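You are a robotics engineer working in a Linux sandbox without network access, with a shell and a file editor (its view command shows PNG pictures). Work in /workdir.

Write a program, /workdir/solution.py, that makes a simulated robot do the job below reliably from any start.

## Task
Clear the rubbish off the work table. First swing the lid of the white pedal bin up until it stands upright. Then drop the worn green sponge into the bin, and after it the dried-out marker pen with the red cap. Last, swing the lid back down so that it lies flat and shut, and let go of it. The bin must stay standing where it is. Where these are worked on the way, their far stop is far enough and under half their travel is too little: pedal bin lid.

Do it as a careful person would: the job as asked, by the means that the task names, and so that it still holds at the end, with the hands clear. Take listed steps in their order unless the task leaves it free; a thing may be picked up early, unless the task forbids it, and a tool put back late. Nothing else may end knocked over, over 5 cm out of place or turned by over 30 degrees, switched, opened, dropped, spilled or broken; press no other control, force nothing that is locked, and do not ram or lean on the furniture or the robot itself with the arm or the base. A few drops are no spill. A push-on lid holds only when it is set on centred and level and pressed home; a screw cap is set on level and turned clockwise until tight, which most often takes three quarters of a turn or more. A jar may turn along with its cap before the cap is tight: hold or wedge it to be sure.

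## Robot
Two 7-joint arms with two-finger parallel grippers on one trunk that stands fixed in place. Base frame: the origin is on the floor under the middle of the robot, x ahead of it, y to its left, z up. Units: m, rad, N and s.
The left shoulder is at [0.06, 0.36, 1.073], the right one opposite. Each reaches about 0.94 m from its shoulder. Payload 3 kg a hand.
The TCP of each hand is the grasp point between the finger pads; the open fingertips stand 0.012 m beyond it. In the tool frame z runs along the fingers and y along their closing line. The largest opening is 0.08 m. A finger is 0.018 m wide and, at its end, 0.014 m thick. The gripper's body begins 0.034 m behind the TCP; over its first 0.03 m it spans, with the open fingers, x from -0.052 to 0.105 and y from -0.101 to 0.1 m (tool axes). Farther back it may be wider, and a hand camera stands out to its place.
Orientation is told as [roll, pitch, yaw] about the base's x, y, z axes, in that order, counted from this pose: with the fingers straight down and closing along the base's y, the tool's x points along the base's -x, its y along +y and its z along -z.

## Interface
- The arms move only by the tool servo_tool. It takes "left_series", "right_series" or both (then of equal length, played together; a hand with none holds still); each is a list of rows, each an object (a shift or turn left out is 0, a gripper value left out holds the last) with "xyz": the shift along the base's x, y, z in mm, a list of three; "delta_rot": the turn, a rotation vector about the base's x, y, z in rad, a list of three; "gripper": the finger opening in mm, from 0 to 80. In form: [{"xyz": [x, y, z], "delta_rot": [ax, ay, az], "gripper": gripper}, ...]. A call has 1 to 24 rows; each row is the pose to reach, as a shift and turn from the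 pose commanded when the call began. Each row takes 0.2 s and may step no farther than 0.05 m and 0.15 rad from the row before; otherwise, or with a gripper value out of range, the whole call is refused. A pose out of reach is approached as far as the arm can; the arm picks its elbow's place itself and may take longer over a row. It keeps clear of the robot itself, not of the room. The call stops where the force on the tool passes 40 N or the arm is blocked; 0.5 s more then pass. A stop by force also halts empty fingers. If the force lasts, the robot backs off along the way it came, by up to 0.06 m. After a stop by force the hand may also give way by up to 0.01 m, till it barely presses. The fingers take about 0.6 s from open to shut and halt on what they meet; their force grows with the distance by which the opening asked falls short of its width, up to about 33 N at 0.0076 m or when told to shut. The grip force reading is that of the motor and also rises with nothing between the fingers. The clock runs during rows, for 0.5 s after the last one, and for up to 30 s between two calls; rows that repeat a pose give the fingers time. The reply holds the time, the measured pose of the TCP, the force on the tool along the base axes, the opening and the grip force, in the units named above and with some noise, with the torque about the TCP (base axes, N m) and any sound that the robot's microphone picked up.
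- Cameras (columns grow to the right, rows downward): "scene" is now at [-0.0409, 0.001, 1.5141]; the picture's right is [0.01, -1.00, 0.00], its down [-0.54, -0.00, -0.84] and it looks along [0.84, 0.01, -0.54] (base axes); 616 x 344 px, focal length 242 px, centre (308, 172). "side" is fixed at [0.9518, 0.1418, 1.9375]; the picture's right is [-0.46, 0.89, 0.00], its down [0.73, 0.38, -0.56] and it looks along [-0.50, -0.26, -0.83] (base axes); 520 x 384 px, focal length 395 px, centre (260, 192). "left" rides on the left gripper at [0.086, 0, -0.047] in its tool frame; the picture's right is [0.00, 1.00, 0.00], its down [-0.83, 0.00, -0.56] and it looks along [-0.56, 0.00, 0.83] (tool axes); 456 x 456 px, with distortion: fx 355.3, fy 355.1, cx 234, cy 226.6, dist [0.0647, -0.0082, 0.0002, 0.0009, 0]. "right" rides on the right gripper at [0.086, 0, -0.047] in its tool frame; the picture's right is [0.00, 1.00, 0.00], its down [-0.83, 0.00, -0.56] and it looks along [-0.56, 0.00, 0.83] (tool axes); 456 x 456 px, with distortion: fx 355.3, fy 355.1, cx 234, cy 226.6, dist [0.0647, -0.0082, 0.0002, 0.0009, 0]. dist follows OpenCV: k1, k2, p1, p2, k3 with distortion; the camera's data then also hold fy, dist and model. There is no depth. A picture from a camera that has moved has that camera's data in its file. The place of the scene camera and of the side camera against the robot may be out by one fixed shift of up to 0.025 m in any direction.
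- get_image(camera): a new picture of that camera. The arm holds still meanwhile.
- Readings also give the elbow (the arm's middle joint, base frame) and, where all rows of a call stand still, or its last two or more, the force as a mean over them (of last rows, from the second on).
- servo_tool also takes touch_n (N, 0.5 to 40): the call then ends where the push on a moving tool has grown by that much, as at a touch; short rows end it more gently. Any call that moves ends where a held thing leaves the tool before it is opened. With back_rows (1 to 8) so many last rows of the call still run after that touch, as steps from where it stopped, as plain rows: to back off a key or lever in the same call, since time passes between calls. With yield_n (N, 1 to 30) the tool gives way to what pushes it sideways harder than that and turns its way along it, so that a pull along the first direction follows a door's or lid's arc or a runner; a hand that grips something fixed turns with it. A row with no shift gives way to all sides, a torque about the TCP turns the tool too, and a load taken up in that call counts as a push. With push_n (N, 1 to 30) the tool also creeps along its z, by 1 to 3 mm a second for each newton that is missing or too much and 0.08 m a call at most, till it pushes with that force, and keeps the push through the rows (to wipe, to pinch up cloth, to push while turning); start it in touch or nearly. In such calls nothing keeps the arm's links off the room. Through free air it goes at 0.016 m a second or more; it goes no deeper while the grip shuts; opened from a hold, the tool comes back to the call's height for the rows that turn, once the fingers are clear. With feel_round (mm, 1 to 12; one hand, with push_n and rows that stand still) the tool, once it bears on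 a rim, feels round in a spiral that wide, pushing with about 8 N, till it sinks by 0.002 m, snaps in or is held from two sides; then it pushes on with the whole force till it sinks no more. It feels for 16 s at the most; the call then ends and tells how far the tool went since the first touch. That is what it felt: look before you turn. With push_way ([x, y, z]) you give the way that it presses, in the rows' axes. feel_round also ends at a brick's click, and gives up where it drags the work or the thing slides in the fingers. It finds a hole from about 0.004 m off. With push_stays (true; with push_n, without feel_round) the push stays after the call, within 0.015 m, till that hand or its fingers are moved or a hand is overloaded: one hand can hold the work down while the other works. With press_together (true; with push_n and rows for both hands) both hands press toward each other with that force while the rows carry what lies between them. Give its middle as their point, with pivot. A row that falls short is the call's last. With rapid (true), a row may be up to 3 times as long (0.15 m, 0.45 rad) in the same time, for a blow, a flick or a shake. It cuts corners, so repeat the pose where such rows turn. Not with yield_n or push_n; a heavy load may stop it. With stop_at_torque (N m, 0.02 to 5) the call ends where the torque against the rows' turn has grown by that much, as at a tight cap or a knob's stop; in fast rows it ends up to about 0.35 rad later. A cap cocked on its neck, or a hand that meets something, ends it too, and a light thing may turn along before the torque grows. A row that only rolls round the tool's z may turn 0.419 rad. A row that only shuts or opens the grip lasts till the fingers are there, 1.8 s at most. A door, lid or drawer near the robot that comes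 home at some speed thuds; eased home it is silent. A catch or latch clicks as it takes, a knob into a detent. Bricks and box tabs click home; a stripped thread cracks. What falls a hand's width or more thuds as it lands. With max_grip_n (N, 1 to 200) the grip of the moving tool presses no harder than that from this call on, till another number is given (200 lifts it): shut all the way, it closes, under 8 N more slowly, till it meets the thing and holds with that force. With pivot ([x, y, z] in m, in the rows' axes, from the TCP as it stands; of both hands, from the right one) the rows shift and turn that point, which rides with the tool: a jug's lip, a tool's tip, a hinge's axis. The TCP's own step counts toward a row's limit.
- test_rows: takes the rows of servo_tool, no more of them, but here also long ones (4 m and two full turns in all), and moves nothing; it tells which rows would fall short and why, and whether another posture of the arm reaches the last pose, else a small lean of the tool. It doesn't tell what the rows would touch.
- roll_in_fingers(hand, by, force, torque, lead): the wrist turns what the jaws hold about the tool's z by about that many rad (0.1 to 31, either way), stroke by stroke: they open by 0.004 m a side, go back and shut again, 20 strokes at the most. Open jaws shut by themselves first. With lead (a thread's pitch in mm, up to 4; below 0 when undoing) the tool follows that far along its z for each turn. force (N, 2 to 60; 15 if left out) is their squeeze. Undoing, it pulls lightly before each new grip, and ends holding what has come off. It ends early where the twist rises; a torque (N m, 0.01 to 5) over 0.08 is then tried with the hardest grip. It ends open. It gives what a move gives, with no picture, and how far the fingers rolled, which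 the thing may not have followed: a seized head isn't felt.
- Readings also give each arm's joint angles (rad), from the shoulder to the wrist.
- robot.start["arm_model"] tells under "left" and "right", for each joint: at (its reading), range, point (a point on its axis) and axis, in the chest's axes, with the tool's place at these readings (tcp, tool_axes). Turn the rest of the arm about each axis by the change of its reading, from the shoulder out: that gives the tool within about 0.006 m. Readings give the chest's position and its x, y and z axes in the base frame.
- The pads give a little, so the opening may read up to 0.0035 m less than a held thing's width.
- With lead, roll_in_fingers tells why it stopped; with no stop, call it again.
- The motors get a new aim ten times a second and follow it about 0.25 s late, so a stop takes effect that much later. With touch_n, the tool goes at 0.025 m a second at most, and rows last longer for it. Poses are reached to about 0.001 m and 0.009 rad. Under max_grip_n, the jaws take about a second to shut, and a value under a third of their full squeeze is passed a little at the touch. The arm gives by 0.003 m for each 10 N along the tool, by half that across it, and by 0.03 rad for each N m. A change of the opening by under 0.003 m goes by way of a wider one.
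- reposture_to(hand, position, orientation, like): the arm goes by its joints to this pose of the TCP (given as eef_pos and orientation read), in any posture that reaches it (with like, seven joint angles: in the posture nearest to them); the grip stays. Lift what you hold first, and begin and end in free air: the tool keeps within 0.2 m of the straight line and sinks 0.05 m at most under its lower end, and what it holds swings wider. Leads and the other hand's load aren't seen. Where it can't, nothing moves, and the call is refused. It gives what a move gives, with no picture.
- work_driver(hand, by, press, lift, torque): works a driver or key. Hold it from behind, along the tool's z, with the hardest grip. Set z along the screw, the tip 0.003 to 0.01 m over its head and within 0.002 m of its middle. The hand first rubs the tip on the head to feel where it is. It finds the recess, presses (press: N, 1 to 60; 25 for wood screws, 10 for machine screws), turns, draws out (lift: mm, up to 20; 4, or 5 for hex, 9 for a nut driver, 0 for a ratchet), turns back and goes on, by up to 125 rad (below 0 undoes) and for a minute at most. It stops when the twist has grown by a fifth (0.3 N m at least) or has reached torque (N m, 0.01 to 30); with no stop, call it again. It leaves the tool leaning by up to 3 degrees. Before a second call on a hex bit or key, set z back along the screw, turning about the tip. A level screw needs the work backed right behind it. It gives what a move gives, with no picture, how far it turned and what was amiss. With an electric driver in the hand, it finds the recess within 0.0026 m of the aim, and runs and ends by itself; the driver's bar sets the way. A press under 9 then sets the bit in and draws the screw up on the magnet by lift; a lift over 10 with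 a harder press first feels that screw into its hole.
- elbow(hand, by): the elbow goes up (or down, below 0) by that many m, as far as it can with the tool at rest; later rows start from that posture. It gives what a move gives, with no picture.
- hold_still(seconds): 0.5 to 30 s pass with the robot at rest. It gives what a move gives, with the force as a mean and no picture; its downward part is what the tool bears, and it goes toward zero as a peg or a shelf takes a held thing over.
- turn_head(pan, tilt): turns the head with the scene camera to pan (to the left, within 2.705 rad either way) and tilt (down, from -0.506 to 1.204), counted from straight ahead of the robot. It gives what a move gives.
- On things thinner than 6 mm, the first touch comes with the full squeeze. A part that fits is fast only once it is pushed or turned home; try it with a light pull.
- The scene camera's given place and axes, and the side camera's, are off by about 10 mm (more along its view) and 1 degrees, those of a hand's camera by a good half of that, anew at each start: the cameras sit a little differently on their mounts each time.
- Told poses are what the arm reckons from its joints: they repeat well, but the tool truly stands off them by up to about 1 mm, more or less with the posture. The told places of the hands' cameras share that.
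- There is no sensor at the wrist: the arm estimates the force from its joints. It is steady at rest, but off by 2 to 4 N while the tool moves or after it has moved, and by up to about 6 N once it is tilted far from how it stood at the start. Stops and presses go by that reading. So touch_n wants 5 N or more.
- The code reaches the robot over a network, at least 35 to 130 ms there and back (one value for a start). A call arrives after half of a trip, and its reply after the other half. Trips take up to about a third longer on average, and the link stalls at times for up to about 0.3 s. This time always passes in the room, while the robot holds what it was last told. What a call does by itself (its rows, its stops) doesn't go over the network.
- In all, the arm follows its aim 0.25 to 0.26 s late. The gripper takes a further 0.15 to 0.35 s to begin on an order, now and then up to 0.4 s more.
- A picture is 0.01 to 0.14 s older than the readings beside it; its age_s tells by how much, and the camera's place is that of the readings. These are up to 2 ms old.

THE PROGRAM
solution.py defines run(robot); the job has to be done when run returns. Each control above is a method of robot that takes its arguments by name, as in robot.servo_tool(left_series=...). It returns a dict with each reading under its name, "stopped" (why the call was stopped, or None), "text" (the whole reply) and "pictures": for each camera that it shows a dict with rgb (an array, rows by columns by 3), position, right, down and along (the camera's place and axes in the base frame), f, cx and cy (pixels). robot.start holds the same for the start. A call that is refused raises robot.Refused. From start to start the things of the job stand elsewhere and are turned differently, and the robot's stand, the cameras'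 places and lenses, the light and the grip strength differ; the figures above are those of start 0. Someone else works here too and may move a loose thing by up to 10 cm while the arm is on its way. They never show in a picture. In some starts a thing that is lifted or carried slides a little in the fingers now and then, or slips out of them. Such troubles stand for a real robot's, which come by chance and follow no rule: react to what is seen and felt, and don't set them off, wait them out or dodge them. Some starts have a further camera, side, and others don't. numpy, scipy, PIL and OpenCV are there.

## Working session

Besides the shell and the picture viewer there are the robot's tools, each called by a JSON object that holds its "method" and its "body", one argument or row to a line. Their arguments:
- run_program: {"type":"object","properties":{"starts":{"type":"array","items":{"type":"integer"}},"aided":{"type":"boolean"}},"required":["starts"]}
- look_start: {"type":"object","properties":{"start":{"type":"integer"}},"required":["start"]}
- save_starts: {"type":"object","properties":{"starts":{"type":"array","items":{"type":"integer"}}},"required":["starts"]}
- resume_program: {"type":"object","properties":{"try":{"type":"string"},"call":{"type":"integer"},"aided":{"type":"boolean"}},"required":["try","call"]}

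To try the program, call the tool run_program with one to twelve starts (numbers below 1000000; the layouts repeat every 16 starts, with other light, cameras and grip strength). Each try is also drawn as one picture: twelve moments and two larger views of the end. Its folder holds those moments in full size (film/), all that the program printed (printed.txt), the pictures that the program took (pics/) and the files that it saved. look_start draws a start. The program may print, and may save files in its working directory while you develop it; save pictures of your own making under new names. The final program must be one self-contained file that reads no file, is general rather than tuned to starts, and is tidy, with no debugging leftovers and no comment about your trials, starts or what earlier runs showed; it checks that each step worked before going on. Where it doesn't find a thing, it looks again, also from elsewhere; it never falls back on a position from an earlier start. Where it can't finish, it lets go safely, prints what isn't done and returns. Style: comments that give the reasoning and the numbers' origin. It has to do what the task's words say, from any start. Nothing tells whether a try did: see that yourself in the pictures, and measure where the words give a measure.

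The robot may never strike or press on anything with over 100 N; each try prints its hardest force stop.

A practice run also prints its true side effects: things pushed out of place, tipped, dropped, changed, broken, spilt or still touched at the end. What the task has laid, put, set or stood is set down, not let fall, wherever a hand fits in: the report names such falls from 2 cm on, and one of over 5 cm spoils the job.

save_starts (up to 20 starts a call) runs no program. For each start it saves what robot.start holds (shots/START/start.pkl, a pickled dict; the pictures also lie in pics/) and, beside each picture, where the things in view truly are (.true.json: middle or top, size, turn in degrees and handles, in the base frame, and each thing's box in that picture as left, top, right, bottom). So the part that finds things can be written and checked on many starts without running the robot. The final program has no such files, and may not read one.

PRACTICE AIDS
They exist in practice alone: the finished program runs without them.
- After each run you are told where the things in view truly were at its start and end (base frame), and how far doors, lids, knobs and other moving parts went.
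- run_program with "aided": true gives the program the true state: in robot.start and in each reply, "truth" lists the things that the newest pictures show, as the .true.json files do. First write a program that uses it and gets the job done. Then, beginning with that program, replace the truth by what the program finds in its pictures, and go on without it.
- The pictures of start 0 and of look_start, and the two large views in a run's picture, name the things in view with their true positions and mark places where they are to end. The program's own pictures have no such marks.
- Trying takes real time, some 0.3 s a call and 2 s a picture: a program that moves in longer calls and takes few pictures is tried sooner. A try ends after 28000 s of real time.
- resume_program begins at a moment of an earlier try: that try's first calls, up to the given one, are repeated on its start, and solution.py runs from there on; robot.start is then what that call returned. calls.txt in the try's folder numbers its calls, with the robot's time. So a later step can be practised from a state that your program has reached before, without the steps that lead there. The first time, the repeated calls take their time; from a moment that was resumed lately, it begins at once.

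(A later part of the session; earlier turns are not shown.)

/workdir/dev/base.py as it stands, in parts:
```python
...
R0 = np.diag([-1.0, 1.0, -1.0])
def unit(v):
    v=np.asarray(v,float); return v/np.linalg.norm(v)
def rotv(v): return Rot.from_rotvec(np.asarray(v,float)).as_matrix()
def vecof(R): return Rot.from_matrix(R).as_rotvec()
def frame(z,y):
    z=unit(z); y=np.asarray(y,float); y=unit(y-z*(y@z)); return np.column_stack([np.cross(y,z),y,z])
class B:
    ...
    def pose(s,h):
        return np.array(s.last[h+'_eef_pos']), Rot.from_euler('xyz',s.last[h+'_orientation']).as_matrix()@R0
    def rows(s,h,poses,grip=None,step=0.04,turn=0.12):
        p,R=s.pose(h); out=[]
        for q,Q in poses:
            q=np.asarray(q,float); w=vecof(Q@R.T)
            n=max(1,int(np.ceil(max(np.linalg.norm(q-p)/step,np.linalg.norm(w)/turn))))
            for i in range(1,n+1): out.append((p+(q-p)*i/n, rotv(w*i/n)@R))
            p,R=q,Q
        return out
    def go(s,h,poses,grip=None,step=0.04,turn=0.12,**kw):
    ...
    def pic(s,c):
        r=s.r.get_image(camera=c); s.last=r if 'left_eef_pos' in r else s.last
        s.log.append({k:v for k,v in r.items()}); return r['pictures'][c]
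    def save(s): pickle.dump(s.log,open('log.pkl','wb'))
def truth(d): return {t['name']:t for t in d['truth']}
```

View /tmp/a.png

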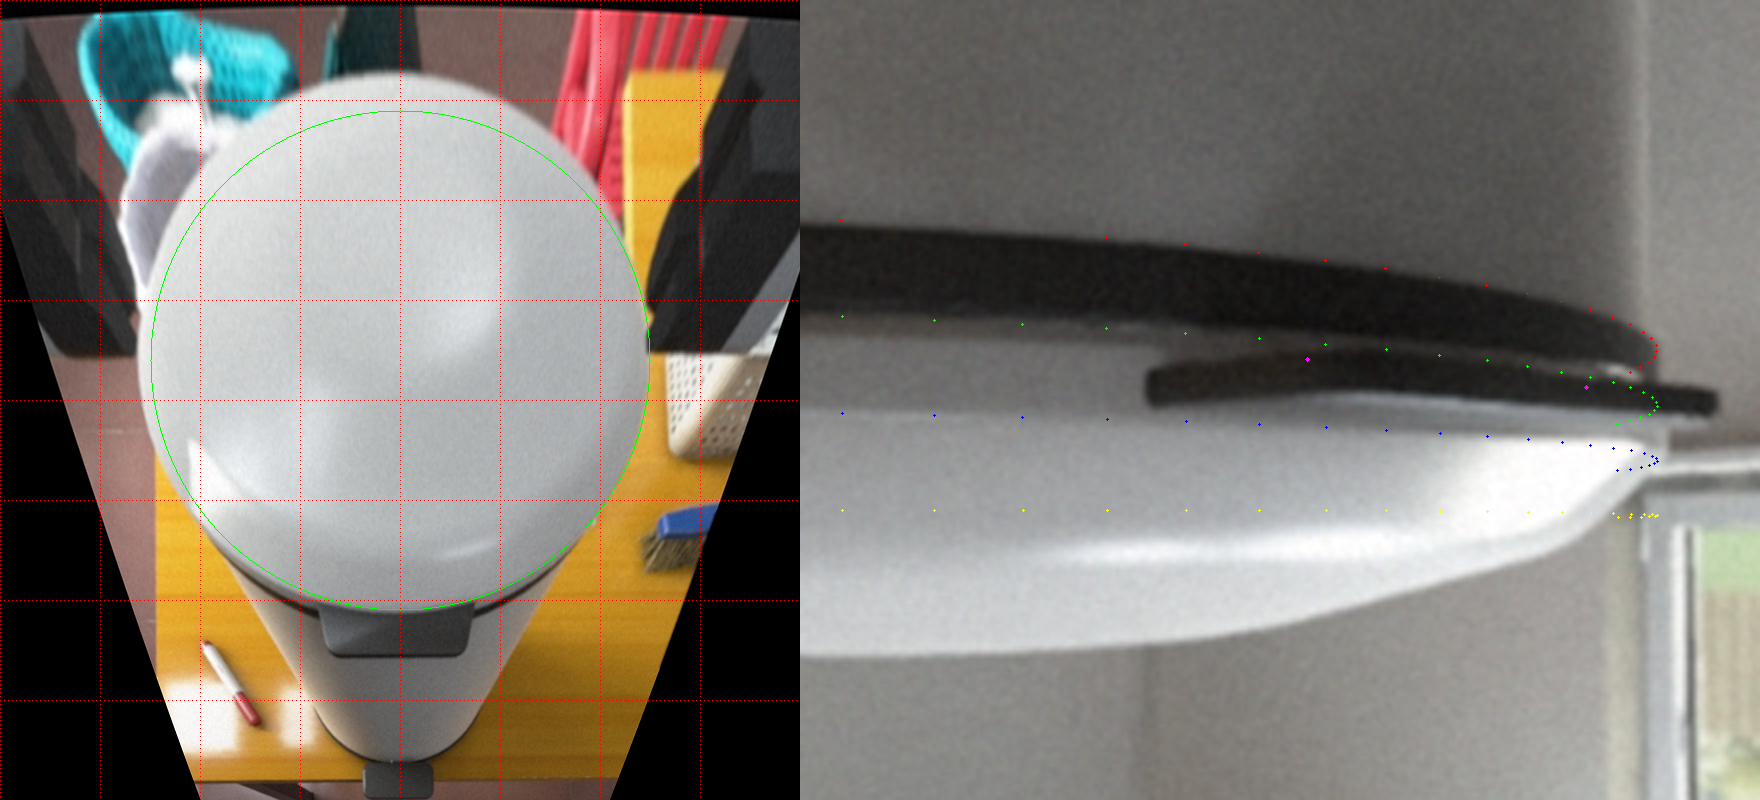

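```bash
cd /workdir; cat > dev/kin.py <<'EOF'
import numpy as np
from scipy.spatial.transform import Rotation as Rot
def skew(a): return np.array([[0,-a[2],a[1]],[a[2],0,-a[0]],[-a[1],a[0],0]])
class Arm:
    def __init__(s,start,h):
        m=start['arm_model'][h]; c=np.array(start['chest position'])
        s.at=np.array(m['at']); s.ax=np.array(m['axis']); s.ax/=np.linalg.norm(s.ax,axis=1)[:,None]
        s.pt=np.array(m['point'])+c; s.lo,s.hi=np.array(m['range']).T
        s.tcp=np.array(m['tcp'])+c; s.R=Rot.from_matrix(np.array(m['tool_axes']).T).as_matrix()
        s.K=np.array([skew(a) for a in s.ax]); s.K2=s.K@s.K
    def fk(s,q):
        n=len(q); R=np.tile(np.eye(3),(n,1,1)); t=np.zeros((n,3)); A=np.zeros((n,7,3)); P=np.zeros((n,7,3))
        d=q-s.at
        for i in range(7):
            A[:,i]=R@s.ax[i]; P[:,i]=R@s.pt[i]+t
            R=R@(np.eye(3)+np.sin(d[:,i,None,None])*s.K[i]+(1-np.cos(d[:,i,None,None]))*s.K2[i])
            t=P[:,i]-R@s.pt[i]
        return R@s.tcp+t,R@s.R,A,P
    def ik(s,q,p,R,it=30,centre=0.1):
        q=q.copy()
        for k in range(it):
            x,Q,A,P=s.fk(q)
            e=np.hstack([p-x,0.3*Rot.from_matrix(R@Q.transpose(0,2,1)).as_rotvec()])
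            J=np.concatenate([np.cross(A,x[:,None]-P),0.3*A],2).transpose(0,2,1)
            Ji=J.transpose(0,2,1)@np.linalg.inv(J@J.transpose(0,2,1)+1e-4*np.eye(6))
            g=np.clip(0.6-(q-s.lo),0,None)-np.clip(0.6-(s.hi-q),0,None)
            g=g*(centre if k<it-3 else 0)*5
            dq=(Ji@(e-(J@g[...,None])[...,0])[...,None])[...,0]+g
            dq*=np.minimum(1,0.4/np.abs(dq).max(1,keepdims=True).clip(1e-9))
            q=np.clip(q+dq,s.lo,s.hi)
        x,Q,A,P=s.fk(q)
        err=np.linalg.norm(p-x,axis=1)+0.1*np.linalg.norm(Rot.from_matrix(R@Q.transpose(0,2,1)).as_rotvec(),axis=1)
        return q,err
    def margin(s,q): return np.minimum(q-s.lo,s.hi-q).min(-1)
EOF
cat > dev/s1.py <<'EOF'
import sys; sys.path.insert(0,'dev')
from kin import *; from base import *
import pickle, itertools
st=pickle.load(open('shots/0/start.pkl','rb'))
rng=np.random.default_rng(0)
def run(c,yaw):
    u=np.array([np.cos(yaw),np.sin(yaw),0]); n=np.array([0,0,1.]); a=np.cross(u,n); P=np.array([*c,1.049])-0.125*u
    for h in ('left','right'):
        arm=Arm(st,h)
        C=list(itertools.product([-60,-45,-30,-15,0,15,30,45,60],[(0,0),(0,-30),(15,-30),(30,-30)],[1,-1]))
        S=12
        q=rng.uniform(arm.lo,arm.hi,(len(C)*S,7)); q[:,1]=rng.uniform(-1,0.5,len(q)); q[:,0]*=0.5;q[:,2]*=0.5
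        worst=np.full(len(q),9.); qs=[]
        for k,th in enumerate(np.linspace(0,94,10)):
            R=np.array([rotv(a*np.radians(th+f0+(f1-f0)*th/94))@frame(-rotv(n*np.radians(al))@u,n*fl) for al,(f0,f1),fl in C]).repeat(S,0)
            p=P+rotv(a*np.radians(th))@(0.262*u)
            q0=q; q,err=arm.ik(q,p,R,60 if k==0 else 10)
            m=np.where(err<0.002,arm.margin(q),-1)
            if k: m=np.where(np.abs(q-q0).max(1)>0.7,-1,m)
            worst=np.minimum(worst,m); qs.append(q)
        w=worst.reshape(len(C),S); b=w.argmax(1); w=w.max(1)
        print(h)
        W=w.reshape(9,4,2)
        for j,f in enumerate([(0,0),(0,-30),(15,-30),(30,-30)]):
            print('  ',str(f).ljust(10),' '.join('%5.2f'%x for x in W[:,j,0]),' | ',' '.join('%5.2f'%x for x in W[:,j,1]))
        i=w.argmax(); print('   best',C[i],qs[0][i*S+b[i]].round(2),qs[-1][i*S+b[i]].round(2))
for c,y in [((.6,-.05),180),((.55,-.1),180),((.65,0),180),((.55,0),180),((.577,-.108),96),((.571,-.113),265)]:
    print('====',c,y); run(c,np.radians(y))
EOF
time python3 dev/s1.py
```

```text
==== (0.6, -0.05) 180
left
   (0, 0)     -1.00 -1.00 -1.00 -1.00 -1.00 -1.00 -1.00 -1.00 -1.00  |   0.09 -1.00 -1.00 -1.00 -1.00 -1.00 -1.00 -1.00 -1.00
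   (0, -30)   -1.00 -1.00  0.15 -1.00 -1.00 -1.00 -1.00 -1.00 -1.00  |   0.14 -1.00 -1.00 -1.00 -1.00 -1.00 -1.00 -1.00 -1.00
   (15, -30)   0.03 -1.00  0.08 -1.00 -1.00 -1.00 -1.00 -1.00 -1.00  |   0.21 -1.00  0.08 -1.00 -1.00 -1.00 -1.00 -1.00 -1.00
   (30, -30)   0.31  0.28  0.50 -1.00 -1.00 -1.00 -1.00 -1.00 -1.00  |   0.37  0.28  0.43 -1.00 -1.00 -1.00 -1.00 -1.00 -1.00
   best (-30, (30, -30), 1) [-0.85  0.86  1.7   2.46 -2.36  0.83  0.51] [-0.13  0.99  1.57  0.89 -1.04  1.25 -0.85]
right
   (0, 0)     -1.00 -1.00 -1.00 -1.00 -1.00 -1.00 -1.00 -1.00  0.31  |  -1.00 -1.00 -1.00 -1.00 -1.00 -1.00 -1.00 -1.00 -1.00
   (0, -30)   -1.00 -1.00 -1.00 -1.00 -1.00 -1.00 -1.00 -1.00  0.33  |  -1.00 -1.00 -1.00 -1.00  0.39  0.32 -1.00 -1.00 -1.00
   (15, -30)  -1.00 -1.00 -1.00 -1.00  0.13 -1.00  0.01  0.08  0.36  |  -1.00 -1.00 -1.00 -1.00  0.44  0.41  0.01  0.03  0.17
   (30, -30)  -1.00 -1.00 -1.00 -1.00  0.38  0.47  0.41  0.38  0.42  |  -1.00 -1.00 -1.00 -1.00  0.47  0.52  0.41  0.35  0.31
   best (15, (30, -30), -1) [-0.63 -1.05  1.52  2.51  2.23  0.25 -2.54] [-2.05 -0.61  2.    1.07  0.76  1.28 -1.49]
==== (0.55, -0.1) 180
left
   (0, 0)     -1.00 -1.00 -1.00 -1.00 -1.00 -1.00 -1.00 -1.00 -1.00  |  -1.00 -1.00 -1.00 -1.00 -1.00 -1.00 -1.00 -1.00 -1.00
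   (0, -30)   -1.00 -1.00 -1.00  0.60 -1.00 -1.00 -1.00 -1.00 -1.00  |  -1.00 -1.00 -1.00  0.04 -1.00 -1.00 -1.00 -1.00 -1.00
   (15, -30)  -1.00 -1.00  0.42  0.65 -1.00 -1.00 -1.00 -1.00 -1.00  |   0.01 -1.00  0.20  0.17 -1.00 -1.00 -1.00 -1.00 -1.00
   (30, -30)   0.19  0.27  0.55  0.68 -1.00 -1.00 -1.00 -1.00 -1.00  |   0.13  0.27  0.39  0.22 -1.00 -1.00 -1.00 -1.00 -1.00
   best (-15, (30, -30), 1) [ 1.22 -0.03 -0.23  2.35 -1.75  0.61  0.74] [ 0.88  0.62 -0.49  0.78  0.29  1.27 -1.09]
right
   (0, 0)     -1.00 -1.00 -1.00 -1.00 -1.00 -1.00 -1.00 -1.00  0.11  |  -1.00 -1.00 -1.00 -1.00 -1.00 -1.00 -1.00 -1.00  0.00
   (0, -30)   -1.00 -1.00 -1.00 -1.00 -1.00 -1.00 -1.00  0.00  0.12  |  -1.00  0.55  0.45  0.30  0.17  0.10 -1.00 -1.00  0.00
   (15, -30)  -1.00 -1.00 -1.00 -1.00  0.09  0.05  0.00 -1.00  0.17  |  -1.00  0.60  0.46  0.31  0.23 -1.00  0.08  0.07  0.05
   (30, -30)  -1.00 -1.00 -1.00  0.09  0.26 -1.00  0.22  0.24  0.13  |  -1.00  0.57  0.49  0.34  0.26  0.26  0.24  0.14  0.11
   best (-45, (15, -30), -1) [ 1.15  0.01 -0.05  2.41 -1.2   1.65  0.71] [ 0.79  0.67 -0.32  0.7  -0.71  1.84 -1.04]
==== (0.65, 0) 180
left
   (0, 0)     -1.00 -1.00 -1.00 -1.00 -1.00 -1.00 -1.00 -1.00 -1.00  |  -1.00 -1.00 -1.00 -1.00 -1.00 -1.00 -1.00 -1.00 -1.00
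   (0, -30)   -1.00 -1.00 -1.00 -1.00 -1.00 -1.00 -1.00 -1.00 -1.00  |   0.32 -1.00 -1.00 -1.00 -1.00 -1.00 -1.00 -1.00 -1.00
   (15, -30)   0.14  0.02 -1.00 -1.00 -1.00 -1.00 -1.00 -1.00 -1.00  |   0.41  0.05 -1.00 -1.00 -1.00 -1.00 -1.00 -1.00 -1.00
   (30, -30)   0.40  0.35 -1.00 -1.00 -1.00 -1.00 -1.00 -1.00 -1.00  |   0.56  0.36 -1.00 -1.00 -1.00 -1.00 -1.00 -1.00 -1.00
   best (-60, (30, -30), -1) [ 0.59 -0.04 -0.    2.42  2.3   0.7  -0.54] [ 0.39  0.64 -0.16  0.89  1.12  1.14  1.35]
right
   (0, 0)     -1.00 -1.00 -1.00 -1.00 -1.00 -1.00 -1.00 -1.00 -1.00  |  -1.00 -1.00 -1.00 -1.00 -1.00 -1.00 -1.00 -1.00 -1.00
   (0, -30)   -1.00 -1.00 -1.00 -1.00 -1.00 -1.00 -1.00 -1.00  0.32  |  -1.00 -1.00 -1.00 -1.00 -1.00 -1.00 -1.00 -1.00 -1.00
   (15, -30)  -1.00 -1.00 -1.00 -1.00 -1.00 -1.00 -1.00  0.05  0.41  |  -1.00 -1.00 -1.00 -1.00 -1.00 -1.00 -1.00  0.05  0.14
   (30, -30)  -1.00 -1.00 -1.00 -1.00 -1.00 -1.00 -1.00  0.36  0.56  |  -1.00 -1.00 -1.00 -1.00 -1.00 -1.00 -1.00  0.35  0.40
   best (60, (30, -30), 1) [ 0.09 -0.05  0.49  2.42  2.3   0.72 -0.53] [0.12 0.64 0.35 0.91 0.78 1.03 1.42]
==== (0.55, 0) 180
left
   (0, 0)     -1.00 -1.00 -1.00 -1.00 -1.00 -1.00 -1.00 -1.00 -1.00  |   0.16 -1.00 -1.00 -1.00 -1.00 -1.00 -1.00 -1.00 -1.00
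   (0, -30)   -1.00 -1.00 -1.00  0.34  0.47 -1.00 -1.00 -1.00 -1.00  |   0.15 -1.00 -1.00 -1.00 -1.00 -1.00 -1.00 -1.00 -1.00
   (15, -30)   0.05 -1.00  0.27  0.40  0.37  0.47 -1.00 -1.00 -1.00  |   0.20 -1.00  0.06 -1.00  0.10 -1.00 -1.00 -1.00 -1.00
   (30, -30)   0.29  0.28  0.45  0.47  0.49  0.47 -1.00 -1.00 -1.00  |   0.37  0.28  0.45  0.45  0.22 -1.00 -1.00 -1.00 -1.00
   best (0, (30, -30), 1) [ 0.56 -0.23  0.39  2.55 -1.49  0.71  0.58] [ 0.59  0.4  -0.02  1.03 -0.24  1.32 -0.98]
right
   (0, 0)     -1.00 -1.00 -1.00 -1.00 -1.00 -1.00 -1.00 -1.00  0.15  |  -1.00 -1.00 -1.00 -1.00 -1.00 -1.00 -1.00 -1.00 -1.00
   (0, -30)   -1.00 -1.00 -1.00 -1.00 -1.00 -1.00 -1.00 -1.00  0.14  |  -1.00 -1.00 -1.00  0.46  0.46  0.34 -1.00 -1.00 -1.00
   (15, -30)  -1.00 -1.00 -1.00 -1.00  0.10 -1.00  0.06 -1.00  0.22  |  -1.00 -1.00 -1.00  0.47  0.46  0.10  0.26 -1.00  0.05
   (30, -30)  -1.00 -1.00 -1.00 -1.00  0.22 -1.00  0.45  0.28  0.36  |  -1.00 -1.00 -1.00  0.48  0.49  0.47  0.45  0.28  0.30
   best (0, (30, -30), -1) [ 0.55 -0.23  0.39  2.55 -1.49  0.71  0.58] [ 0.59  0.4  -0.01  1.03 -0.24  1.32 -0.98]
==== (0.577, -0.108) 96
left
   (0, 0)     -1.00 -1.00 -1.00 -1.00 -1.00 -1.00 -1.00 -1.00 -1.00  |  -1.00 -1.00 -1.00 -1.00 -1.00 -1.00 -1.00 -1.00 -1.00
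   (0, -30)   -1.00 -1.00 -1.00 -1.00 -1.00 -1.00 -1.00 -1.00  0.00  |  -1.00 -1.00 -1.00 -1.00 -1.00 -1.00 -1.00 -1.00 -1.00
   (15, -30)  -1.00 -1.00 -1.00 -1.00 -1.00 -1.00  0.14 -1.00  0.06  |  -1.00 -1.00 -1.00 -1.00 -1.00 -1.00  0.39  0.00 -1.00
   (30, -30)  -1.00 -1.00 -1.00 -1.00 -1.00 -1.00  0.24  0.27  0.25  |  -1.00 -1.00 -1.00 -1.00 -1.00 -1.00  0.58  0.28  0.11
   best (30, (30, -30), -1) [-1.03 -0.64  1.52  2.35  2.28  0.79 -0.67] [-1.71 -0.96  1.69  0.78  1.01  1.24  0.82]
right
   (0, 0)     -1.00 -1.00 -1.00 -1.00  0.58  0.60  0.76  0.68  0.72  |  -1.00 -1.00 -1.00 -1.00  0.59  0.89  1.05  0.82  0.78
   (0, -30)   -1.00 -1.00 -1.00 -1.00  0.59  0.78  0.77  0.90  0.73  |  -1.00 -1.00 -1.00 -1.00  0.57  0.89  1.07  0.89  0.78
   (15, -30)  -1.00 -1.00 -1.00 -1.00  0.71  0.78  0.81  0.89  0.77  |  -1.00 -1.00 -1.00 -1.00  0.70  0.99  1.10  0.90  0.74
   (30, -30)  -1.00 -1.00 -1.00 -1.00  0.77  0.83  0.78  0.89  0.78  |  -1.00 -1.00 -1.00 -1.00  0.92  1.12  1.06  0.92  0.72
   best (15, (30, -30), -1) [ 0.79  0.61  0.19  1.4  -0.97  1.81  0.83] [ 0.37 -0.15  0.    1.72 -0.5   1.43  0.24]
==== (0.571, -0.113) 265
left
   (0, 0)      0.69 -1.00 -1.00 -1.00 -1.00 -1.00 -1.00 -1.00 -1.00  |   0.69 -1.00 -1.00 -1.00 -1.00 -1.00 -1.00 -1.00 -1.00
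   (0, -30)    0.75 -1.00 -1.00 -1.00 -1.00 -1.00 -1.00 -1.00 -1.00  |   0.77 -1.00 -1.00 -1.00 -1.00 -1.00 -1.00 -1.00 -1.00
   (15, -30)   0.83 -1.00 -1.00 -1.00 -1.00 -1.00 -1.00 -1.00 -1.00  |   0.82 -1.00 -1.00 -1.00 -1.00 -1.00 -1.00 -1.00 -1.00
   (30, -30)   0.88  0.49 -1.00 -1.00 -1.00 -1.00 -1.00 -1.00 -1.00  |   0.81  0.48 -1.00 -1.00 -1.00 -1.00 -1.00 -1.00 -1.00
   best (-60, (30, -30), 1) [ 0.99  0.84  0.21  1.18 -1.51  1.48  0.89] [ 0.54 -0.16  0.15  1.96 -1.12  0.82  0.93]
right
   (0, 0)     -1.00  0.34  0.43  0.56 -1.00 -1.00 -1.00 -1.00 -1.00  |  -1.00  0.01  0.14  0.16 -1.00 -1.00 -1.00 -1.00 -1.00
   (0, -30)   -1.00  0.35  0.49  0.56  0.73  0.93 -1.00 -1.00 -1.00  |  -1.00  0.01  0.14  0.16  0.02  0.30 -1.00 -1.00 -1.00
   (15, -30)   0.11  0.41  0.45  0.56  0.73  0.92 -1.00 -1.00 -1.00  |  -1.00  0.17  0.32  0.43  0.24  0.47 -1.00 -1.00 -1.00
   (30, -30)   0.18  0.43  0.47  0.57  0.75  0.91 -1.00 -1.00 -1.00  |   0.06  0.02  0.44  0.44  0.24  0.01 -1.00 -1.00 -1.00
   best (15, (0, -30), 1) [-0.14  0.31 -0.07  2.11  1.29  1.84 -0.89] [0.31 0.37 0.24 1.03 0.43 1.69 0.62]
real	0m6.664s
user	0m6.695s
sys	0m0.112s
```

```bash
cd /workdir; cat > dev/s2.py <<'EOF'
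import sys; sys.path.insert(0,'dev')
from kin import *; from base import *
import pickle
st=pickle.load(open('shots/0/start.pkl','rb'))
def sim(h,q0,q1):
    arm=Arm(st,h); q=np.array([q0]); p0,Ra,_,_=arm.fk(q); p1,Rb,_,_=arm.fk(np.array([q1]))
    w=vecof(Rb[0]@Ra[0].T)
    for t in np.linspace(0,1,40):
        q,e=arm.ik(q,p0+(p1-p0)*t,(rotv(w*t)@Ra[0])[None],4,0)
    print(p1.round(4),q.round(3),q1)
sim('left',[0.716,-0.15,0.096,1.154,0.016,2.136,0.82],[0.567,-0.792,-0.38,1.958,-0.283,1.923,0.194])
sim('right',[0.26,-0.403,0.113,1.395,0.054,2.145,0.393],[0.304,-0.232,0.339,2.004,0.079,1.358,0.614])
sim('right',[0.304,-0.232,0.339,2.004,0.079,1.358,0.614],[0.925,-0.674,-0.272,2.998,0.229,-0.161,-0.405])
sim('right',[0.925,-0.674,-0.272,2.998,0.229,-0.161,-0.405],[1.436, -1.04, -0.784, 3.03, 1.018, -0.298, -1.618])
EOF
python3 dev/s2.py
sed -i 's/\[(0,0),(0,-30),(15,-30),(30,-30)\]/[(20,-45),(30,-45),(35,-50),(40,-55)]/g; s/\[-60,-45,-30,-15,0,15,30,45,60\]/[-40,-30,-20,-10,0,10,20,30,40]/' dev/s1.py; python3 dev/s1.py
```

```text
[[0.3497 0.4197 1.3499]] [[ 0.577 -0.795 -0.384  1.958 -0.287  1.925  0.2  ]] [0.567, -0.792, -0.38, 1.958, -0.283, 1.923, 0.194]
[[ 0.4425 -0.049   1.1904]] [[ 0.313 -0.231  0.331  2.004  0.077  1.358  0.616]] [0.304, -0.232, 0.339, 2.004, 0.079, 1.358, 0.614]
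[[ 0.4032 -0.1098  1.1112]] [[ 0.924 -0.674 -0.273  2.998  0.223 -0.161 -0.4  ]] [0.925, -0.674, -0.272, 2.998, 0.229, -0.161, -0.405]
[[ 0.3918 -0.1498  1.0714]] [[ 1.225 -0.941 -0.912  3.037  0.031 -0.221 -0.84 ]] [1.436, -1.04, -0.784, 3.03, 1.018, -0.298, -1.618]
==== (0.6, -0.05) 180
left
   (20, -45)   0.11  0.20  0.61  0.69  0.68  0.36 -1.00 -1.00 -1.00  |   0.09  0.20  0.41  0.18  0.13 -1.00 -1.00 -1.00 -1.00
   (30, -45)   0.10  0.47  0.60  0.68  0.71  0.36 -1.00 -1.00 -1.00  |   0.33  0.47  0.06  0.41  0.20 -1.00 -1.00 -1.00 -1.00
   (35, -50)   0.44  0.57  0.70  0.68  0.70  0.73 -1.00 -1.00 -1.00  |   0.44  0.60  0.58  0.45  0.23  0.02 -1.00 -1.00 -1.00
   (40, -55)   0.55  0.60  0.70  0.69  0.73  0.81  0.60 -1.00 -1.00  |   0.55  0.67  0.60  0.49  0.26  0.07 -1.00 -1.00 -1.00
   best (10, (40, -55), 1) [ 0.22  0.04  0.76  2.23 -1.19  0.92  0.27] [ 0.31  0.61  0.63  0.95 -1.15  1.23 -0.57]
right
   (20, -45)  -1.00 -1.00 -1.00  0.10  0.25 -1.00  0.26  0.15  0.13  |  -1.00  0.68  0.57  0.50  0.48  0.47  0.37  0.20  0.13
   (30, -45)  -1.00 -1.00  0.00  0.19  0.47  0.50  0.49  0.41  0.35  |  -1.00  0.70  0.52  0.51  0.48  0.50  0.49  0.41  0.35
   (35, -50)  -1.00 -1.00  0.04 -1.00  0.47 -1.00  0.03  0.45  0.41  |   0.59  0.74  0.61  0.53  0.49  0.49  0.50  0.45  0.44
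   (40, -55)  -1.00  0.00  0.09  0.26  0.48  0.48  0.47  0.45  0.49  |   0.76  0.73  0.63  0.55  0.50  0.48  0.50  0.52  0.47
   best (-40, (40, -55), -1) [ 1.35  0.08 -0.37  2.19 -1.01  1.4   0.21] [ 0.93  0.67 -0.52  0.86 -0.73  1.44 -0.67]
==== (0.55, -0.1) 180
left
   (20, -45)   0.11  0.49  0.65  0.68  0.75  0.50 -1.00 -1.00 -1.00  |   0.11  0.30  0.03  0.24 -1.00 -1.00 -1.00 -1.00 -1.00
   (30, -45)   0.38  0.59  0.68  0.70  0.76  0.50 -1.00 -1.00 -1.00  |   0.34  0.55  0.47  0.28  0.00 -1.00 -1.00 -1.00 -1.00
   (35, -50)   0.46  0.67  0.70  0.71  0.77  0.77 -1.00 -1.00 -1.00  |   0.46  0.60  0.52  0.29  0.04 -1.00 -1.00 -1.00 -1.00
   (40, -55)   0.56  0.74  0.69  0.72  0.78  0.87  0.59 -1.00 -1.00  |   0.55  0.60  0.56  0.30  0.08  0.04 -1.00 -1.00 -1.00
   best (10, (40, -55), 1) [ 0.45  0.1   0.68  2.15 -1.15  1.06  0.32] [ 0.45  0.57  0.55  0.98 -1.12  1.29 -0.5 ]
right
   (20, -45)  -1.00 -1.00 -1.00  0.11  0.19 -1.00  0.24  0.14  0.14  |   0.58  0.46  0.26  0.28  0.22  0.20  0.24  0.17  0.12
   (30, -45)  -1.00 -1.00  0.01  0.20  0.26 -1.00  0.30  0.23  0.22  |   0.59  0.49  0.39  0.31  0.26  0.26  0.29  0.23  0.23
   (35, -50)   0.00  0.04  0.06  0.24  0.25  0.17  0.00  0.28  0.26  |   0.61  0.48  0.41  0.30  0.27  0.17  0.04  0.28  0.25
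   (40, -55)   0.08  0.03  0.11  0.27  0.26  0.27  0.29  0.32  0.21  |   0.63  0.55  0.43  0.31  0.28  0.26  0.29  0.32  0.25
   best (-40, (40, -55), -1) [ 1.51 -0.13 -0.48  2.41 -1.05  1.47  0.28] [ 1.21  0.35 -0.73  1.37 -0.84  1.32 -0.55]
==== (0.65, 0) 180
left
   (20, -45)   0.12  0.03  0.40  0.65  0.59 -1.00 -1.00 -1.00 -1.00  |   0.12  0.16 -1.00 -1.00  0.28 -1.00 -1.00 -1.00 -1.00
   (30, -45)   0.35  0.43  0.60  0.69  0.61 -1.00 -1.00 -1.00 -1.00  |   0.35  0.43  0.56  0.42  0.28 -1.00 -1.00 -1.00 -1.00
   (35, -50)   0.47  0.57  0.68  0.70  0.71  0.55 -1.00 -1.00 -1.00  |   0.47  0.57  0.60  0.48  0.36  0.17 -1.00 -1.00 -1.00
   (40, -55)   0.59  0.69  0.69  0.70  0.71  0.77  0.36 -1.00 -1.00  |   0.57  0.67  0.60  0.54  0.39  0.22 -1.00 -1.00 -1.00
   best (10, (40, -55), 1) [ 0.81  0.   -0.    2.27 -1.24  0.78  0.22] [ 0.62  0.61 -0.1   0.88 -0.62  1.03 -0.78]
right
   (20, -45)  -1.00 -1.00 -1.00 -1.00  0.28 -1.00  0.29  0.16  0.12  |  -1.00 -1.00 -1.00 -1.00  0.59  0.65  0.40 -1.00  0.12
   (30, -45)  -1.00 -1.00 -1.00 -1.00 -1.00  0.21  0.56  0.43  0.34  |  -1.00 -1.00 -1.00 -1.00  0.61  0.70  0.60  0.43  0.35
   (35, -50)  -1.00 -1.00 -1.00  0.17  0.36  0.48  0.60  0.57  0.12  |  -1.00 -1.00 -1.00  0.56  0.71  0.70  0.68  0.57  0.47
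   (40, -55)  -1.00 -1.00 -1.00  0.22  0.39  0.54  0.57  0.67  0.60  |  -1.00 -1.00  0.36  0.77  0.71  0.70  0.69  0.60  0.57
   best (-10, (40, -55), -1) [ 1.29  0.01 -0.48  2.27 -1.24  0.78  0.22] [ 0.86  0.65 -0.55  0.91 -0.3   0.97 -0.88]
==== (0.55, 0) 180
left
   (20, -45)   0.12  0.34  0.43  0.48  0.47  0.54  0.52  0.74 -1.00  |   0.08  0.18  0.38 -1.00  0.15 -1.00 -1.00 -1.00 -1.00
   (30, -45)   0.32  0.45  0.49  0.46  0.49  0.45  0.56  0.76 -1.00  |   0.32  0.45  0.00  0.46  0.22  0.00 -1.00 -1.00 -1.00
   (35, -50)   0.41  0.47  0.50  0.47  0.50  0.58  0.70  0.79  0.66  |   0.39  0.48  0.50  0.47  0.25  0.04  0.02 -1.00 -1.00
   (40, -55)   0.45  0.47  0.48  0.47  0.50  0.61  0.71  0.81  0.77  |   0.46  0.46  0.48  0.47  0.27  0.09  0.06  0.07  0.00
   best (30, (40, -55), 1) [-0.28  0.1   1.41  2.23 -1.07  1.4   0.31] [ 0.12  0.63  1.07  1.09 -1.55  1.71 -0.44]
right
   (20, -45)  -1.00 -1.00 -1.00 -1.00  0.15 -1.00  0.38  0.18  0.08  |  -1.00  0.75  0.64  0.54  0.47  0.44  0.38  0.33  0.11
   (30, -45)  -1.00 -1.00 -1.00  0.00  0.22  0.46  0.00  0.45  0.32  |  -1.00  0.75  0.66  0.57  0.48  0.46  0.47  0.45  0.32
   (35, -50)  -1.00 -1.00  0.00  0.05  0.25  0.47  0.11  0.48  0.41  |   0.65  0.79  0.70  0.58  0.50  0.47  0.49  0.48  0.41
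   (40, -55)   0.00  0.07  0.07  0.09  0.27  0.05  0.48  0.46  0.46  |   0.78  0.80  0.69  0.59  0.51  0.47  0.48  0.50  0.45
   best (-30, (40, -55), -1) [ 1.08  0.02  0.02  2.24 -1.    1.33  0.27] [ 0.84  0.44 -0.16  1.12 -0.91  1.39 -0.52]
==== (0.577, -0.108) 96
left
   (20, -45)  -1.00 -1.00 -1.00 -1.00  0.18  0.19  0.19  0.21  0.12  |  -1.00 -1.00 -1.00 -1.00  0.42  0.75  0.62  0.45  0.19
   (30, -45)  -1.00 -1.00 -1.00 -1.00 -1.00  0.23  0.27  0.24  0.26  |  -1.00 -1.00 -1.00 -1.00  0.49  0.77  0.76  0.59  0.36
   (35, -50)  -1.00 -1.00 -1.00 -1.00  0.59  0.60  0.30  0.25  0.46  |  -1.00 -1.00 -1.00 -1.00  0.78  0.78  0.77  0.63  0.46
   (40, -55)  -1.00 -1.00 -1.00  0.30  0.59  0.24  0.26  0.27  0.54  |  -1.00 -1.00 -1.00  0.65  0.85  0.79  0.77  0.75  0.56
   best (0, (40, -55), -1) [ 0.82  0.07 -0.37  2.19  1.24  0.78 -0.33] [ 0.92  0.55 -0.26  0.99  0.82  1.01  0.62]
right
   (20, -45)  -1.00 -1.00 -1.00 -1.00  0.76  0.78  0.82  0.80  0.95  |  -1.00 -1.00 -1.00 -1.00  0.80  0.96  1.09  1.04  0.98
   (30, -45)  -1.00 -1.00 -1.00 -1.00  0.79  0.80  0.80  0.91  0.96  |  -1.00 -1.00 -1.00 -1.00  0.85  1.06  1.17  1.08  0.96
   (35, -50)  -1.00 -1.00 -1.00  0.37  0.79  0.81  0.83  0.95  0.95  |  -1.00 -1.00 -1.00  0.36  0.93  1.11  1.21  1.08  0.93
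   (40, -55)  -1.00 -1.00 -1.00  0.43  0.81  0.81  0.84  0.90  0.95  |  -1.00 -1.00 -1.00  0.43  0.92  1.15  1.13  1.08  0.92
   best (20, (35, -50), -1) [ 0.83  0.51  0.11  1.54 -0.93  1.64  0.87] [ 0.57 -0.16 -0.08  1.82 -0.88  1.45  0.33]
==== (0.571, -0.113) 265
left
   (20, -45)  -1.00 -1.00 -1.00 -1.00 -1.00 -1.00 -1.00 -1.00 -1.00  |  -1.00 -1.00 -1.00 -1.00 -1.00 -1.00 -1.00 -1.00 -1.00
   (30, -45)  -1.00 -1.00 -1.00 -1.00 -1.00 -1.00 -1.00 -1.00 -1.00  |  -1.00 -1.00 -1.00 -1.00 -1.00 -1.00 -1.00 -1.00 -1.00
   (35, -50)  -1.00 -1.00 -1.00 -1.00 -1.00 -1.00 -1.00 -1.00 -1.00  |  -1.00 -1.00 -1.00 -1.00 -1.00 -1.00 -1.00 -1.00 -1.00
   (40, -55)  -1.00 -1.00 -1.00 -1.00 -1.00 -1.00 -1.00 -1.00 -1.00  |  -1.00 -1.00 -1.00 -1.00 -1.00 -1.00 -1.00 -1.00 -1.00
   best (-40, (20, -45), 1) [ 1.47  1.37 -1.14  0.63 -0.18  1.63  0.32] [ 0.22  1.43 -0.79  0.1   0.23  2.97  0.28]
right
   (20, -45)   0.47  0.47  0.52  0.61  0.72  0.86  1.01  0.92  0.45  |   0.11  0.46  0.39  0.49  0.53  0.36  0.22  0.52  0.51
   (30, -45)   0.47  0.48  0.53  0.62  0.75  0.87  1.01  0.92  0.52  |   0.14  0.31  0.43  0.50  0.52  0.46  0.59  0.60  0.53
   (35, -50)   0.49  0.49  0.54  0.62  0.75  0.85  1.02  1.02  0.73  |   0.17  0.48  0.40  0.52  0.60  0.43  0.55  0.55  0.52
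   (40, -55)   0.48  0.49  0.54  0.63  0.76  0.85  0.99  1.10  0.84  |   0.18  0.32  0.45  0.52  0.60  0.50  0.35  0.47  0.49
   best (30, (40, -55), 1) [-0.65  0.29  0.63  1.93  0.62  1.59 -0.34] [-0.21  0.47  0.83  1.2   0.66  1.59  0.41]
```

```bash
cd /workdir; cat > dev/e2.py <<'EOF'
PROF=np.array([(0.148,0),(0.148,.004),(.125,.004),(.125,.007),(.115,.0135),(.105,.019),(.09,.024),(.07,.028),(.07,-.004),(.125,-.004),(.125,0),(.148,0)])
PTS=np.vstack([np.linspace(a,b,20) for a,b in zip(PROF[:-1],PROF[1:])])
def cage(P,u,th,flip,back=0):
    n=np.array([0,0,1.]); a=np.cross(u,n)
    phi=np.radians(30-75*th/94); d=0.016+0.004*min(1,th/15)
    zt=np.array([-np.cos(phi),-np.sin(phi)]); yt=np.array([-np.sin(phi),np.cos(phi)])
    rel=PTS-PROF[0]; y=(rel@yt)[rel@zt<d+0.004]
    c=PROF[0]+zt*(d-0.012-back)+yt*(y.min()+y.max())/2
    M=rotv(a*np.radians(th)); U,N=M@u,M@n
    return P+U*(c[0]+0.125)+N*c[1], frame(zt[0]*U+zt[1]*N,flip*(yt[0]*U+yt[1]*N)), (y.max()-y.min()+0.012)*1000
def lid(b):
    b.pic('side'); b.pic('scene')
    for r in b.log[-2:]:
        T=truth(r)
        if 'pedal bin lid' in T: print('   lid',T['pedal bin lid']['now'],T.get('pedal bin',{}).get('centre')); break
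def run(robot):
    b=B(robot); T=truth(robot.start)
    P=np.array(T['pedal bin lid']['pivot']); u=np.array(T['pedal bin lid']['handles'][0])-P; u[2]=0; u=unit(u)
    b.go('right',[([0.33,-0.45,1.3],R0)])
    b.go('left',[([0.33,0.40,1.3],R0)])
    p,R,g=cage(P,u,0,1,0.06)
    b.go('left',[(p,R)],grip=g); b.pic('left'); lid(b)
    b.go('left',[cage(P,u,0,1)[:2]],step=0.015); b.pic('left'); lid(b)
    def arc(ths):
        p,R=b.pose('left'); rows=[]
        for t in ths:
            q,Q,g=cage(P,u,t,1); rows.append(dict(xyz=((q-p)*1000).tolist(),delta_rot=vecof(Q@R.T).tolist(),gripper=g))
        b.last=robot.servo_tool(left_series=rows)
        print(ths[-1],b.last['stopped'],b.last['left_contact_force'],b.last['left_opening'],g,b.last['left_grasp_force'],b.last['left_joint angles'],[l for l in b.last['text'].split('\n') if 'sound' in l or 'hear' in l]); lid(b); b.pic('left')
    arc(np.linspace(2,20,8)); arc(np.linspace(23,50,10)); arc(np.linspace(53,80,10)); arc(np.linspace(82,88,4));arc(np.linspace(90,94,4))
    b.go('left',[cage(P,u,94,1,0.06)[:2]],step=0.015); lid(b); b.pic('left')
    b.go('left',[cage(P,u,94,1)[:2]],step=0.015); lid(b)
    arc(np.linspace(92,80,7)); arc(np.linspace(77,50,10)); arc(np.linspace(47,20,10)); arc(np.linspace(18,4,8)); arc(np.linspace(3,0,4))
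    b.go('left',[cage(P,u,0,1,0.06)[:2]],step=0.015); lid(b)
    b.go('left',[([0.33,0.15,1.25],R0)],grip=80)
    b.go('left',[([0.36,0.12,1.25],R0)])
    R=rotv([0,0,np.pi/2])@rotv([0,-0.9,0])@R0
    b.go('right',[([0.36,-0.13,1.33],R)]); b.pic('right'); b.pic('side'); b.pic('scene')
    b.go('left',[([0.36,0.12,1.25],rotv([0,0,-np.pi/2])@R0)]); b.pic('right'); b.pic('side'); b.pic('scene')
    b.go('left',[([0.36,0.12,1.28],rotv([-0.9,0,0])@rotv([0,0,-np.pi/2])@R0)]); b.pic('right')
    b.save()
EOF
cat dev/base.py dev/e2.py > solution.py
```

```text
(no output)
```

{"method": "run_program", "body": {
  "starts": [0],
  "aided": true
}}

```text
start 0: the program ran to its end; ended at 55 s after 72 calls; force stops 0; side effects: none; picture: runs/003_start0/film.png
truly, at the start (base frame, m): pedal bin lid middle [0.599, -0.05, 1.063], turned to -0.0 degrees (shut 0.0, open 94.0); sponge middle [0.545, -0.48, 0.716]; pedal bin middle [0.6, -0.05, 0.872], turned -90.0 degrees; marker pen middle [0.595, 0.188, 0.709], turned -147.0 degrees
truly, at the end (base frame, m): pedal bin lid middle [0.599, -0.05, 1.063], turned to -0.0 degrees (shut 0.0, open 94.0); sponge middle [0.545, -0.48, 0.716]; pedal bin middle [0.6, -0.05, 0.872], turned -90.0 degrees; marker pen middle [0.595, 0.188, 0.709], turned -147.0 degrees
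truly, parts that move: pedal bin lid turns from 0 (shut) to 94 (open) degrees: -0 at the start, -0 to 94 on the way, -0 at the end; pedal turns from 0 (shut) to 6 (open) degrees: -0 at the start, -0 to -0 on the way, -0 at the end
d 18.2 [0.6, -0.05, 0.872]
50.0 None [-0.7, 0.6, 4.3] 0.024 23.83287293330766 0.7 [0.675, -0.054, 0.119, 1.909, -0.852, 0.803, -0.312] []
   lid 47.0 [0.6, -0.05, 0.872]
80.0 None [-0.7, 2.5, 2.9] 0.0346 34.67345452579652 0.0 [0.599, 0.276, 0.089, 1.347, -0.588, 0.963, -0.691] []
   lid 78.3 [0.6, -0.05, 0.872]
88.0 None [-0.6, 0.0, 1.8] 0.0408 40.43434907101724 0.0 [0.574, 0.4, 0.091, 1.161, -0.539, 1.016, -0.77] []
   lid 85.7 [0.6, -0.05, 0.872]
94.0 None [-1.6, 2.3, 3.2] 0.0446 44.15475047079878 0.1 [0.565, 0.538, 0.093, 0.942, -0.503, 1.101, -0.833] []
   lid 92.4 [0.6, -0.05, 0.872]
left at [ 0.6999 -0.0498  1.3518] err 0.2 0.1 q [0.593, 0.435, 0.103, 0.983, -0.51, 1.173, -0.833] F [1.6, 1.2, 3.9] open 0.0446 t 24.2
   lid 94.0 [0.6, -0.05, 0.872]
left at [ 0.7393 -0.0504  1.3063] err 0.5 0.1 q [0.565, 0.534, 0.094, 0.949, -0.506, 1.098, -0.838] F [-0.1, 1.6, 2.4] open 0.0446 t 25.7
   lid 94.0 [0.6, -0.05, 0.872]
80.0 None [-0.4, 1.0, 3.8] 0.0348 34.67345452579652 0.0 [0.593, 0.272, 0.094, 1.353, -0.585, 0.958, -0.7] []
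   lid 81.2 [0.6, -0.05, 0.872]
50.0 None [-1.0, 0.9, 4.4] 0.0235 23.83287293330766 0.3 [0.656, -0.058, 0.136, 1.916, -0.855, 0.792, -0.304] []
   lid 47.0 [0.6, -0.05, 0.872]
20.0 None [-1.0, 2.2, 3.5] 0.0276 27.588705016174973 0.6 [0.663, -0.136, 0.227, 2.236, -1.208, 0.731, 0.159] []
   lid 18.1 [0.6, -0.05, 0.872]
4.0 None [-0.6, 1.6, 3.6] 0.0348 34.590665112871235 0.4 [0.66, -0.066, 0.269, 2.32, -1.449, 0.752, 0.456] []
   lid 1.6 [0.6, -0.05, 0.872]
0.0 None [-1.0, 2.4, 2.9] 0.036 36.27533474729033 0.1 [0.66, -0.037, 0.276, 2.328, -1.513, 0.768, 0.525] ['heard: thud']
   lid -0.0 [0.6, -0.05, 0.872]
left at [ 0.409  -0.0495  1.0873] err 0.8 0.1 q [0.798, -0.173, 0.241, 2.409, -1.379, 0.831, 0.461] F [-1.2, 2.5, 3.0] open 0.036 t 40.5
   lid -0.0 [0.6, -0.05, 0.872]
left at [0.3306 0.1502 1.2499] err 0.6 0.2 q [0.744, -0.661, -0.056, 2.227, -0.035, 1.58, 0.7] F [0.8, -0.1, 0.9] open 0.0794 t 44.5
left at [0.3603 0.1196 1.2495] err 0.7 0.1 q [0.744, -0.532, -0.049, 2.136, -0.026, 1.539, 0.702] F [1.4, 2.5, 1.0] open 0.0794 t 45.4
right at [ 0.3601 -0.13    1.3304] err 0.4 0.2 q [1.04, -0.916, -0.443, 2.379, 0.375, 1.058, -1.012] F [1.1, 0.3, -0.5] open 0.0799 t 49.0
left at [0.3601 0.1197 1.2508] err 0.9 0.4 q [1.096, -0.571, -0.305, 2.135, -0.157, 1.553, -0.737] F [0.6, 0.9, 0.9] open 0.0794 t 52.5
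left at [0.36   0.1196 1.2798] err 0.4 0.4 q [1.187, -1.0, -0.55, 2.52, 0.227, 0.908, -0.935] F [0.9, 1.3, -0.5] open 0.0794 t 54.8
```

```bash
cd /workdir; head -12 runs/003_start0/printed.txt | cut -c1-200; python3 -c "
import pickle
from PIL import Image
L=pickle.load(open('runs/003_start0/log.pkl','rb'))
P=[list(r['pictures'].items())[0] for r in L]
print([(i,c) for i,(c,p) in enumerate(P) if c in('left','right')])
idx=[i for i,(c,p) in enumerate(P) if c=='left']
sel=[idx[0],idx[1],idx[6],idx[7]]+[i for i,(c,p) in enumerate(P) if c=='right']+[23]
M=Image.new('RGB',(456*4,456*2))
for j,i in enumerate(sel):
    M.paste(Image.fromarray(P[i][1]['rgb']),(456*(j%4),456*(j//4)))
M.save('/tmp/a.png')
"
```

```text
right at [ 0.3296 -0.4497  1.2997] err 0.6 0.3 q [0.185, -0.838, -0.269, 2.164, -0.199, 1.791, -0.045] F [1.3, 0.4, -0.8] open 0.0799 t 2.2
left at [0.3293 0.3993 1.3   ] err 1.0 0.1 q [0.571, -0.92, -0.351, 2.173, -0.286, 1.847, 0.272] F [0.5, -0.2, 0.7] open 0.0799 t 4.7
left at [ 0.4099 -0.05    1.0877] err 0.4 0.3 q [0.775, -0.171, 0.264, 2.405, -1.375, 0.831, 0.459] F [-0.8, 2.8, 5.6] open 0.0358 t 8.6
   lid -0.0 [0.6, -0.05, 0.872]
left at [ 0.4616 -0.0497  1.057 ] err 0.6 0.2 q [0.716, -0.037, 0.22, 2.33, -1.52, 0.764, 0.531] F [-0.1, 1.2, 5.9] open 0.0358 t 10.2
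   lid -0.0 [0.6, -0.05, 0.872]
20.0 None [-0.8, 1.5, 2.1] 0.0276 27.588705016174973 0.3 [0.702, -0.138, 0.187, 2.239, -1.223, 0.73, 0.166] []
   lid 18.2 [0.6, -0.05, 0.872]
50.0 None [-0.7, 0.6, 4.3] 0.024 23.83287293330766 0.7 [0.675, -0.054, 0.119, 1.909, -0.852, 0.803, -0.312] []
   lid 47.0 [0.6, -0.05, 0.872]
80.0 None [-0.7, 2.5, 2.9] 0.0346 34.67345452579652 0.0 [0.599, 0.276, 0.089, 1.347, -0.588, 0.963, -0.691] []
   lid 78.3 [0.6, -0.05, 0.872]
[(0, 'left'), (3, 'left'), (8, 'left'), (11, 'left'), (14, 'left'), (17, 'left'), (20, 'left'), (23, 'left'), (28, 'left'), (31, 'left'), (34, 'left'), (37, 'left'), (40, 'left'), (43, 'right'), (46, 'right'), (49, 'right')]
```

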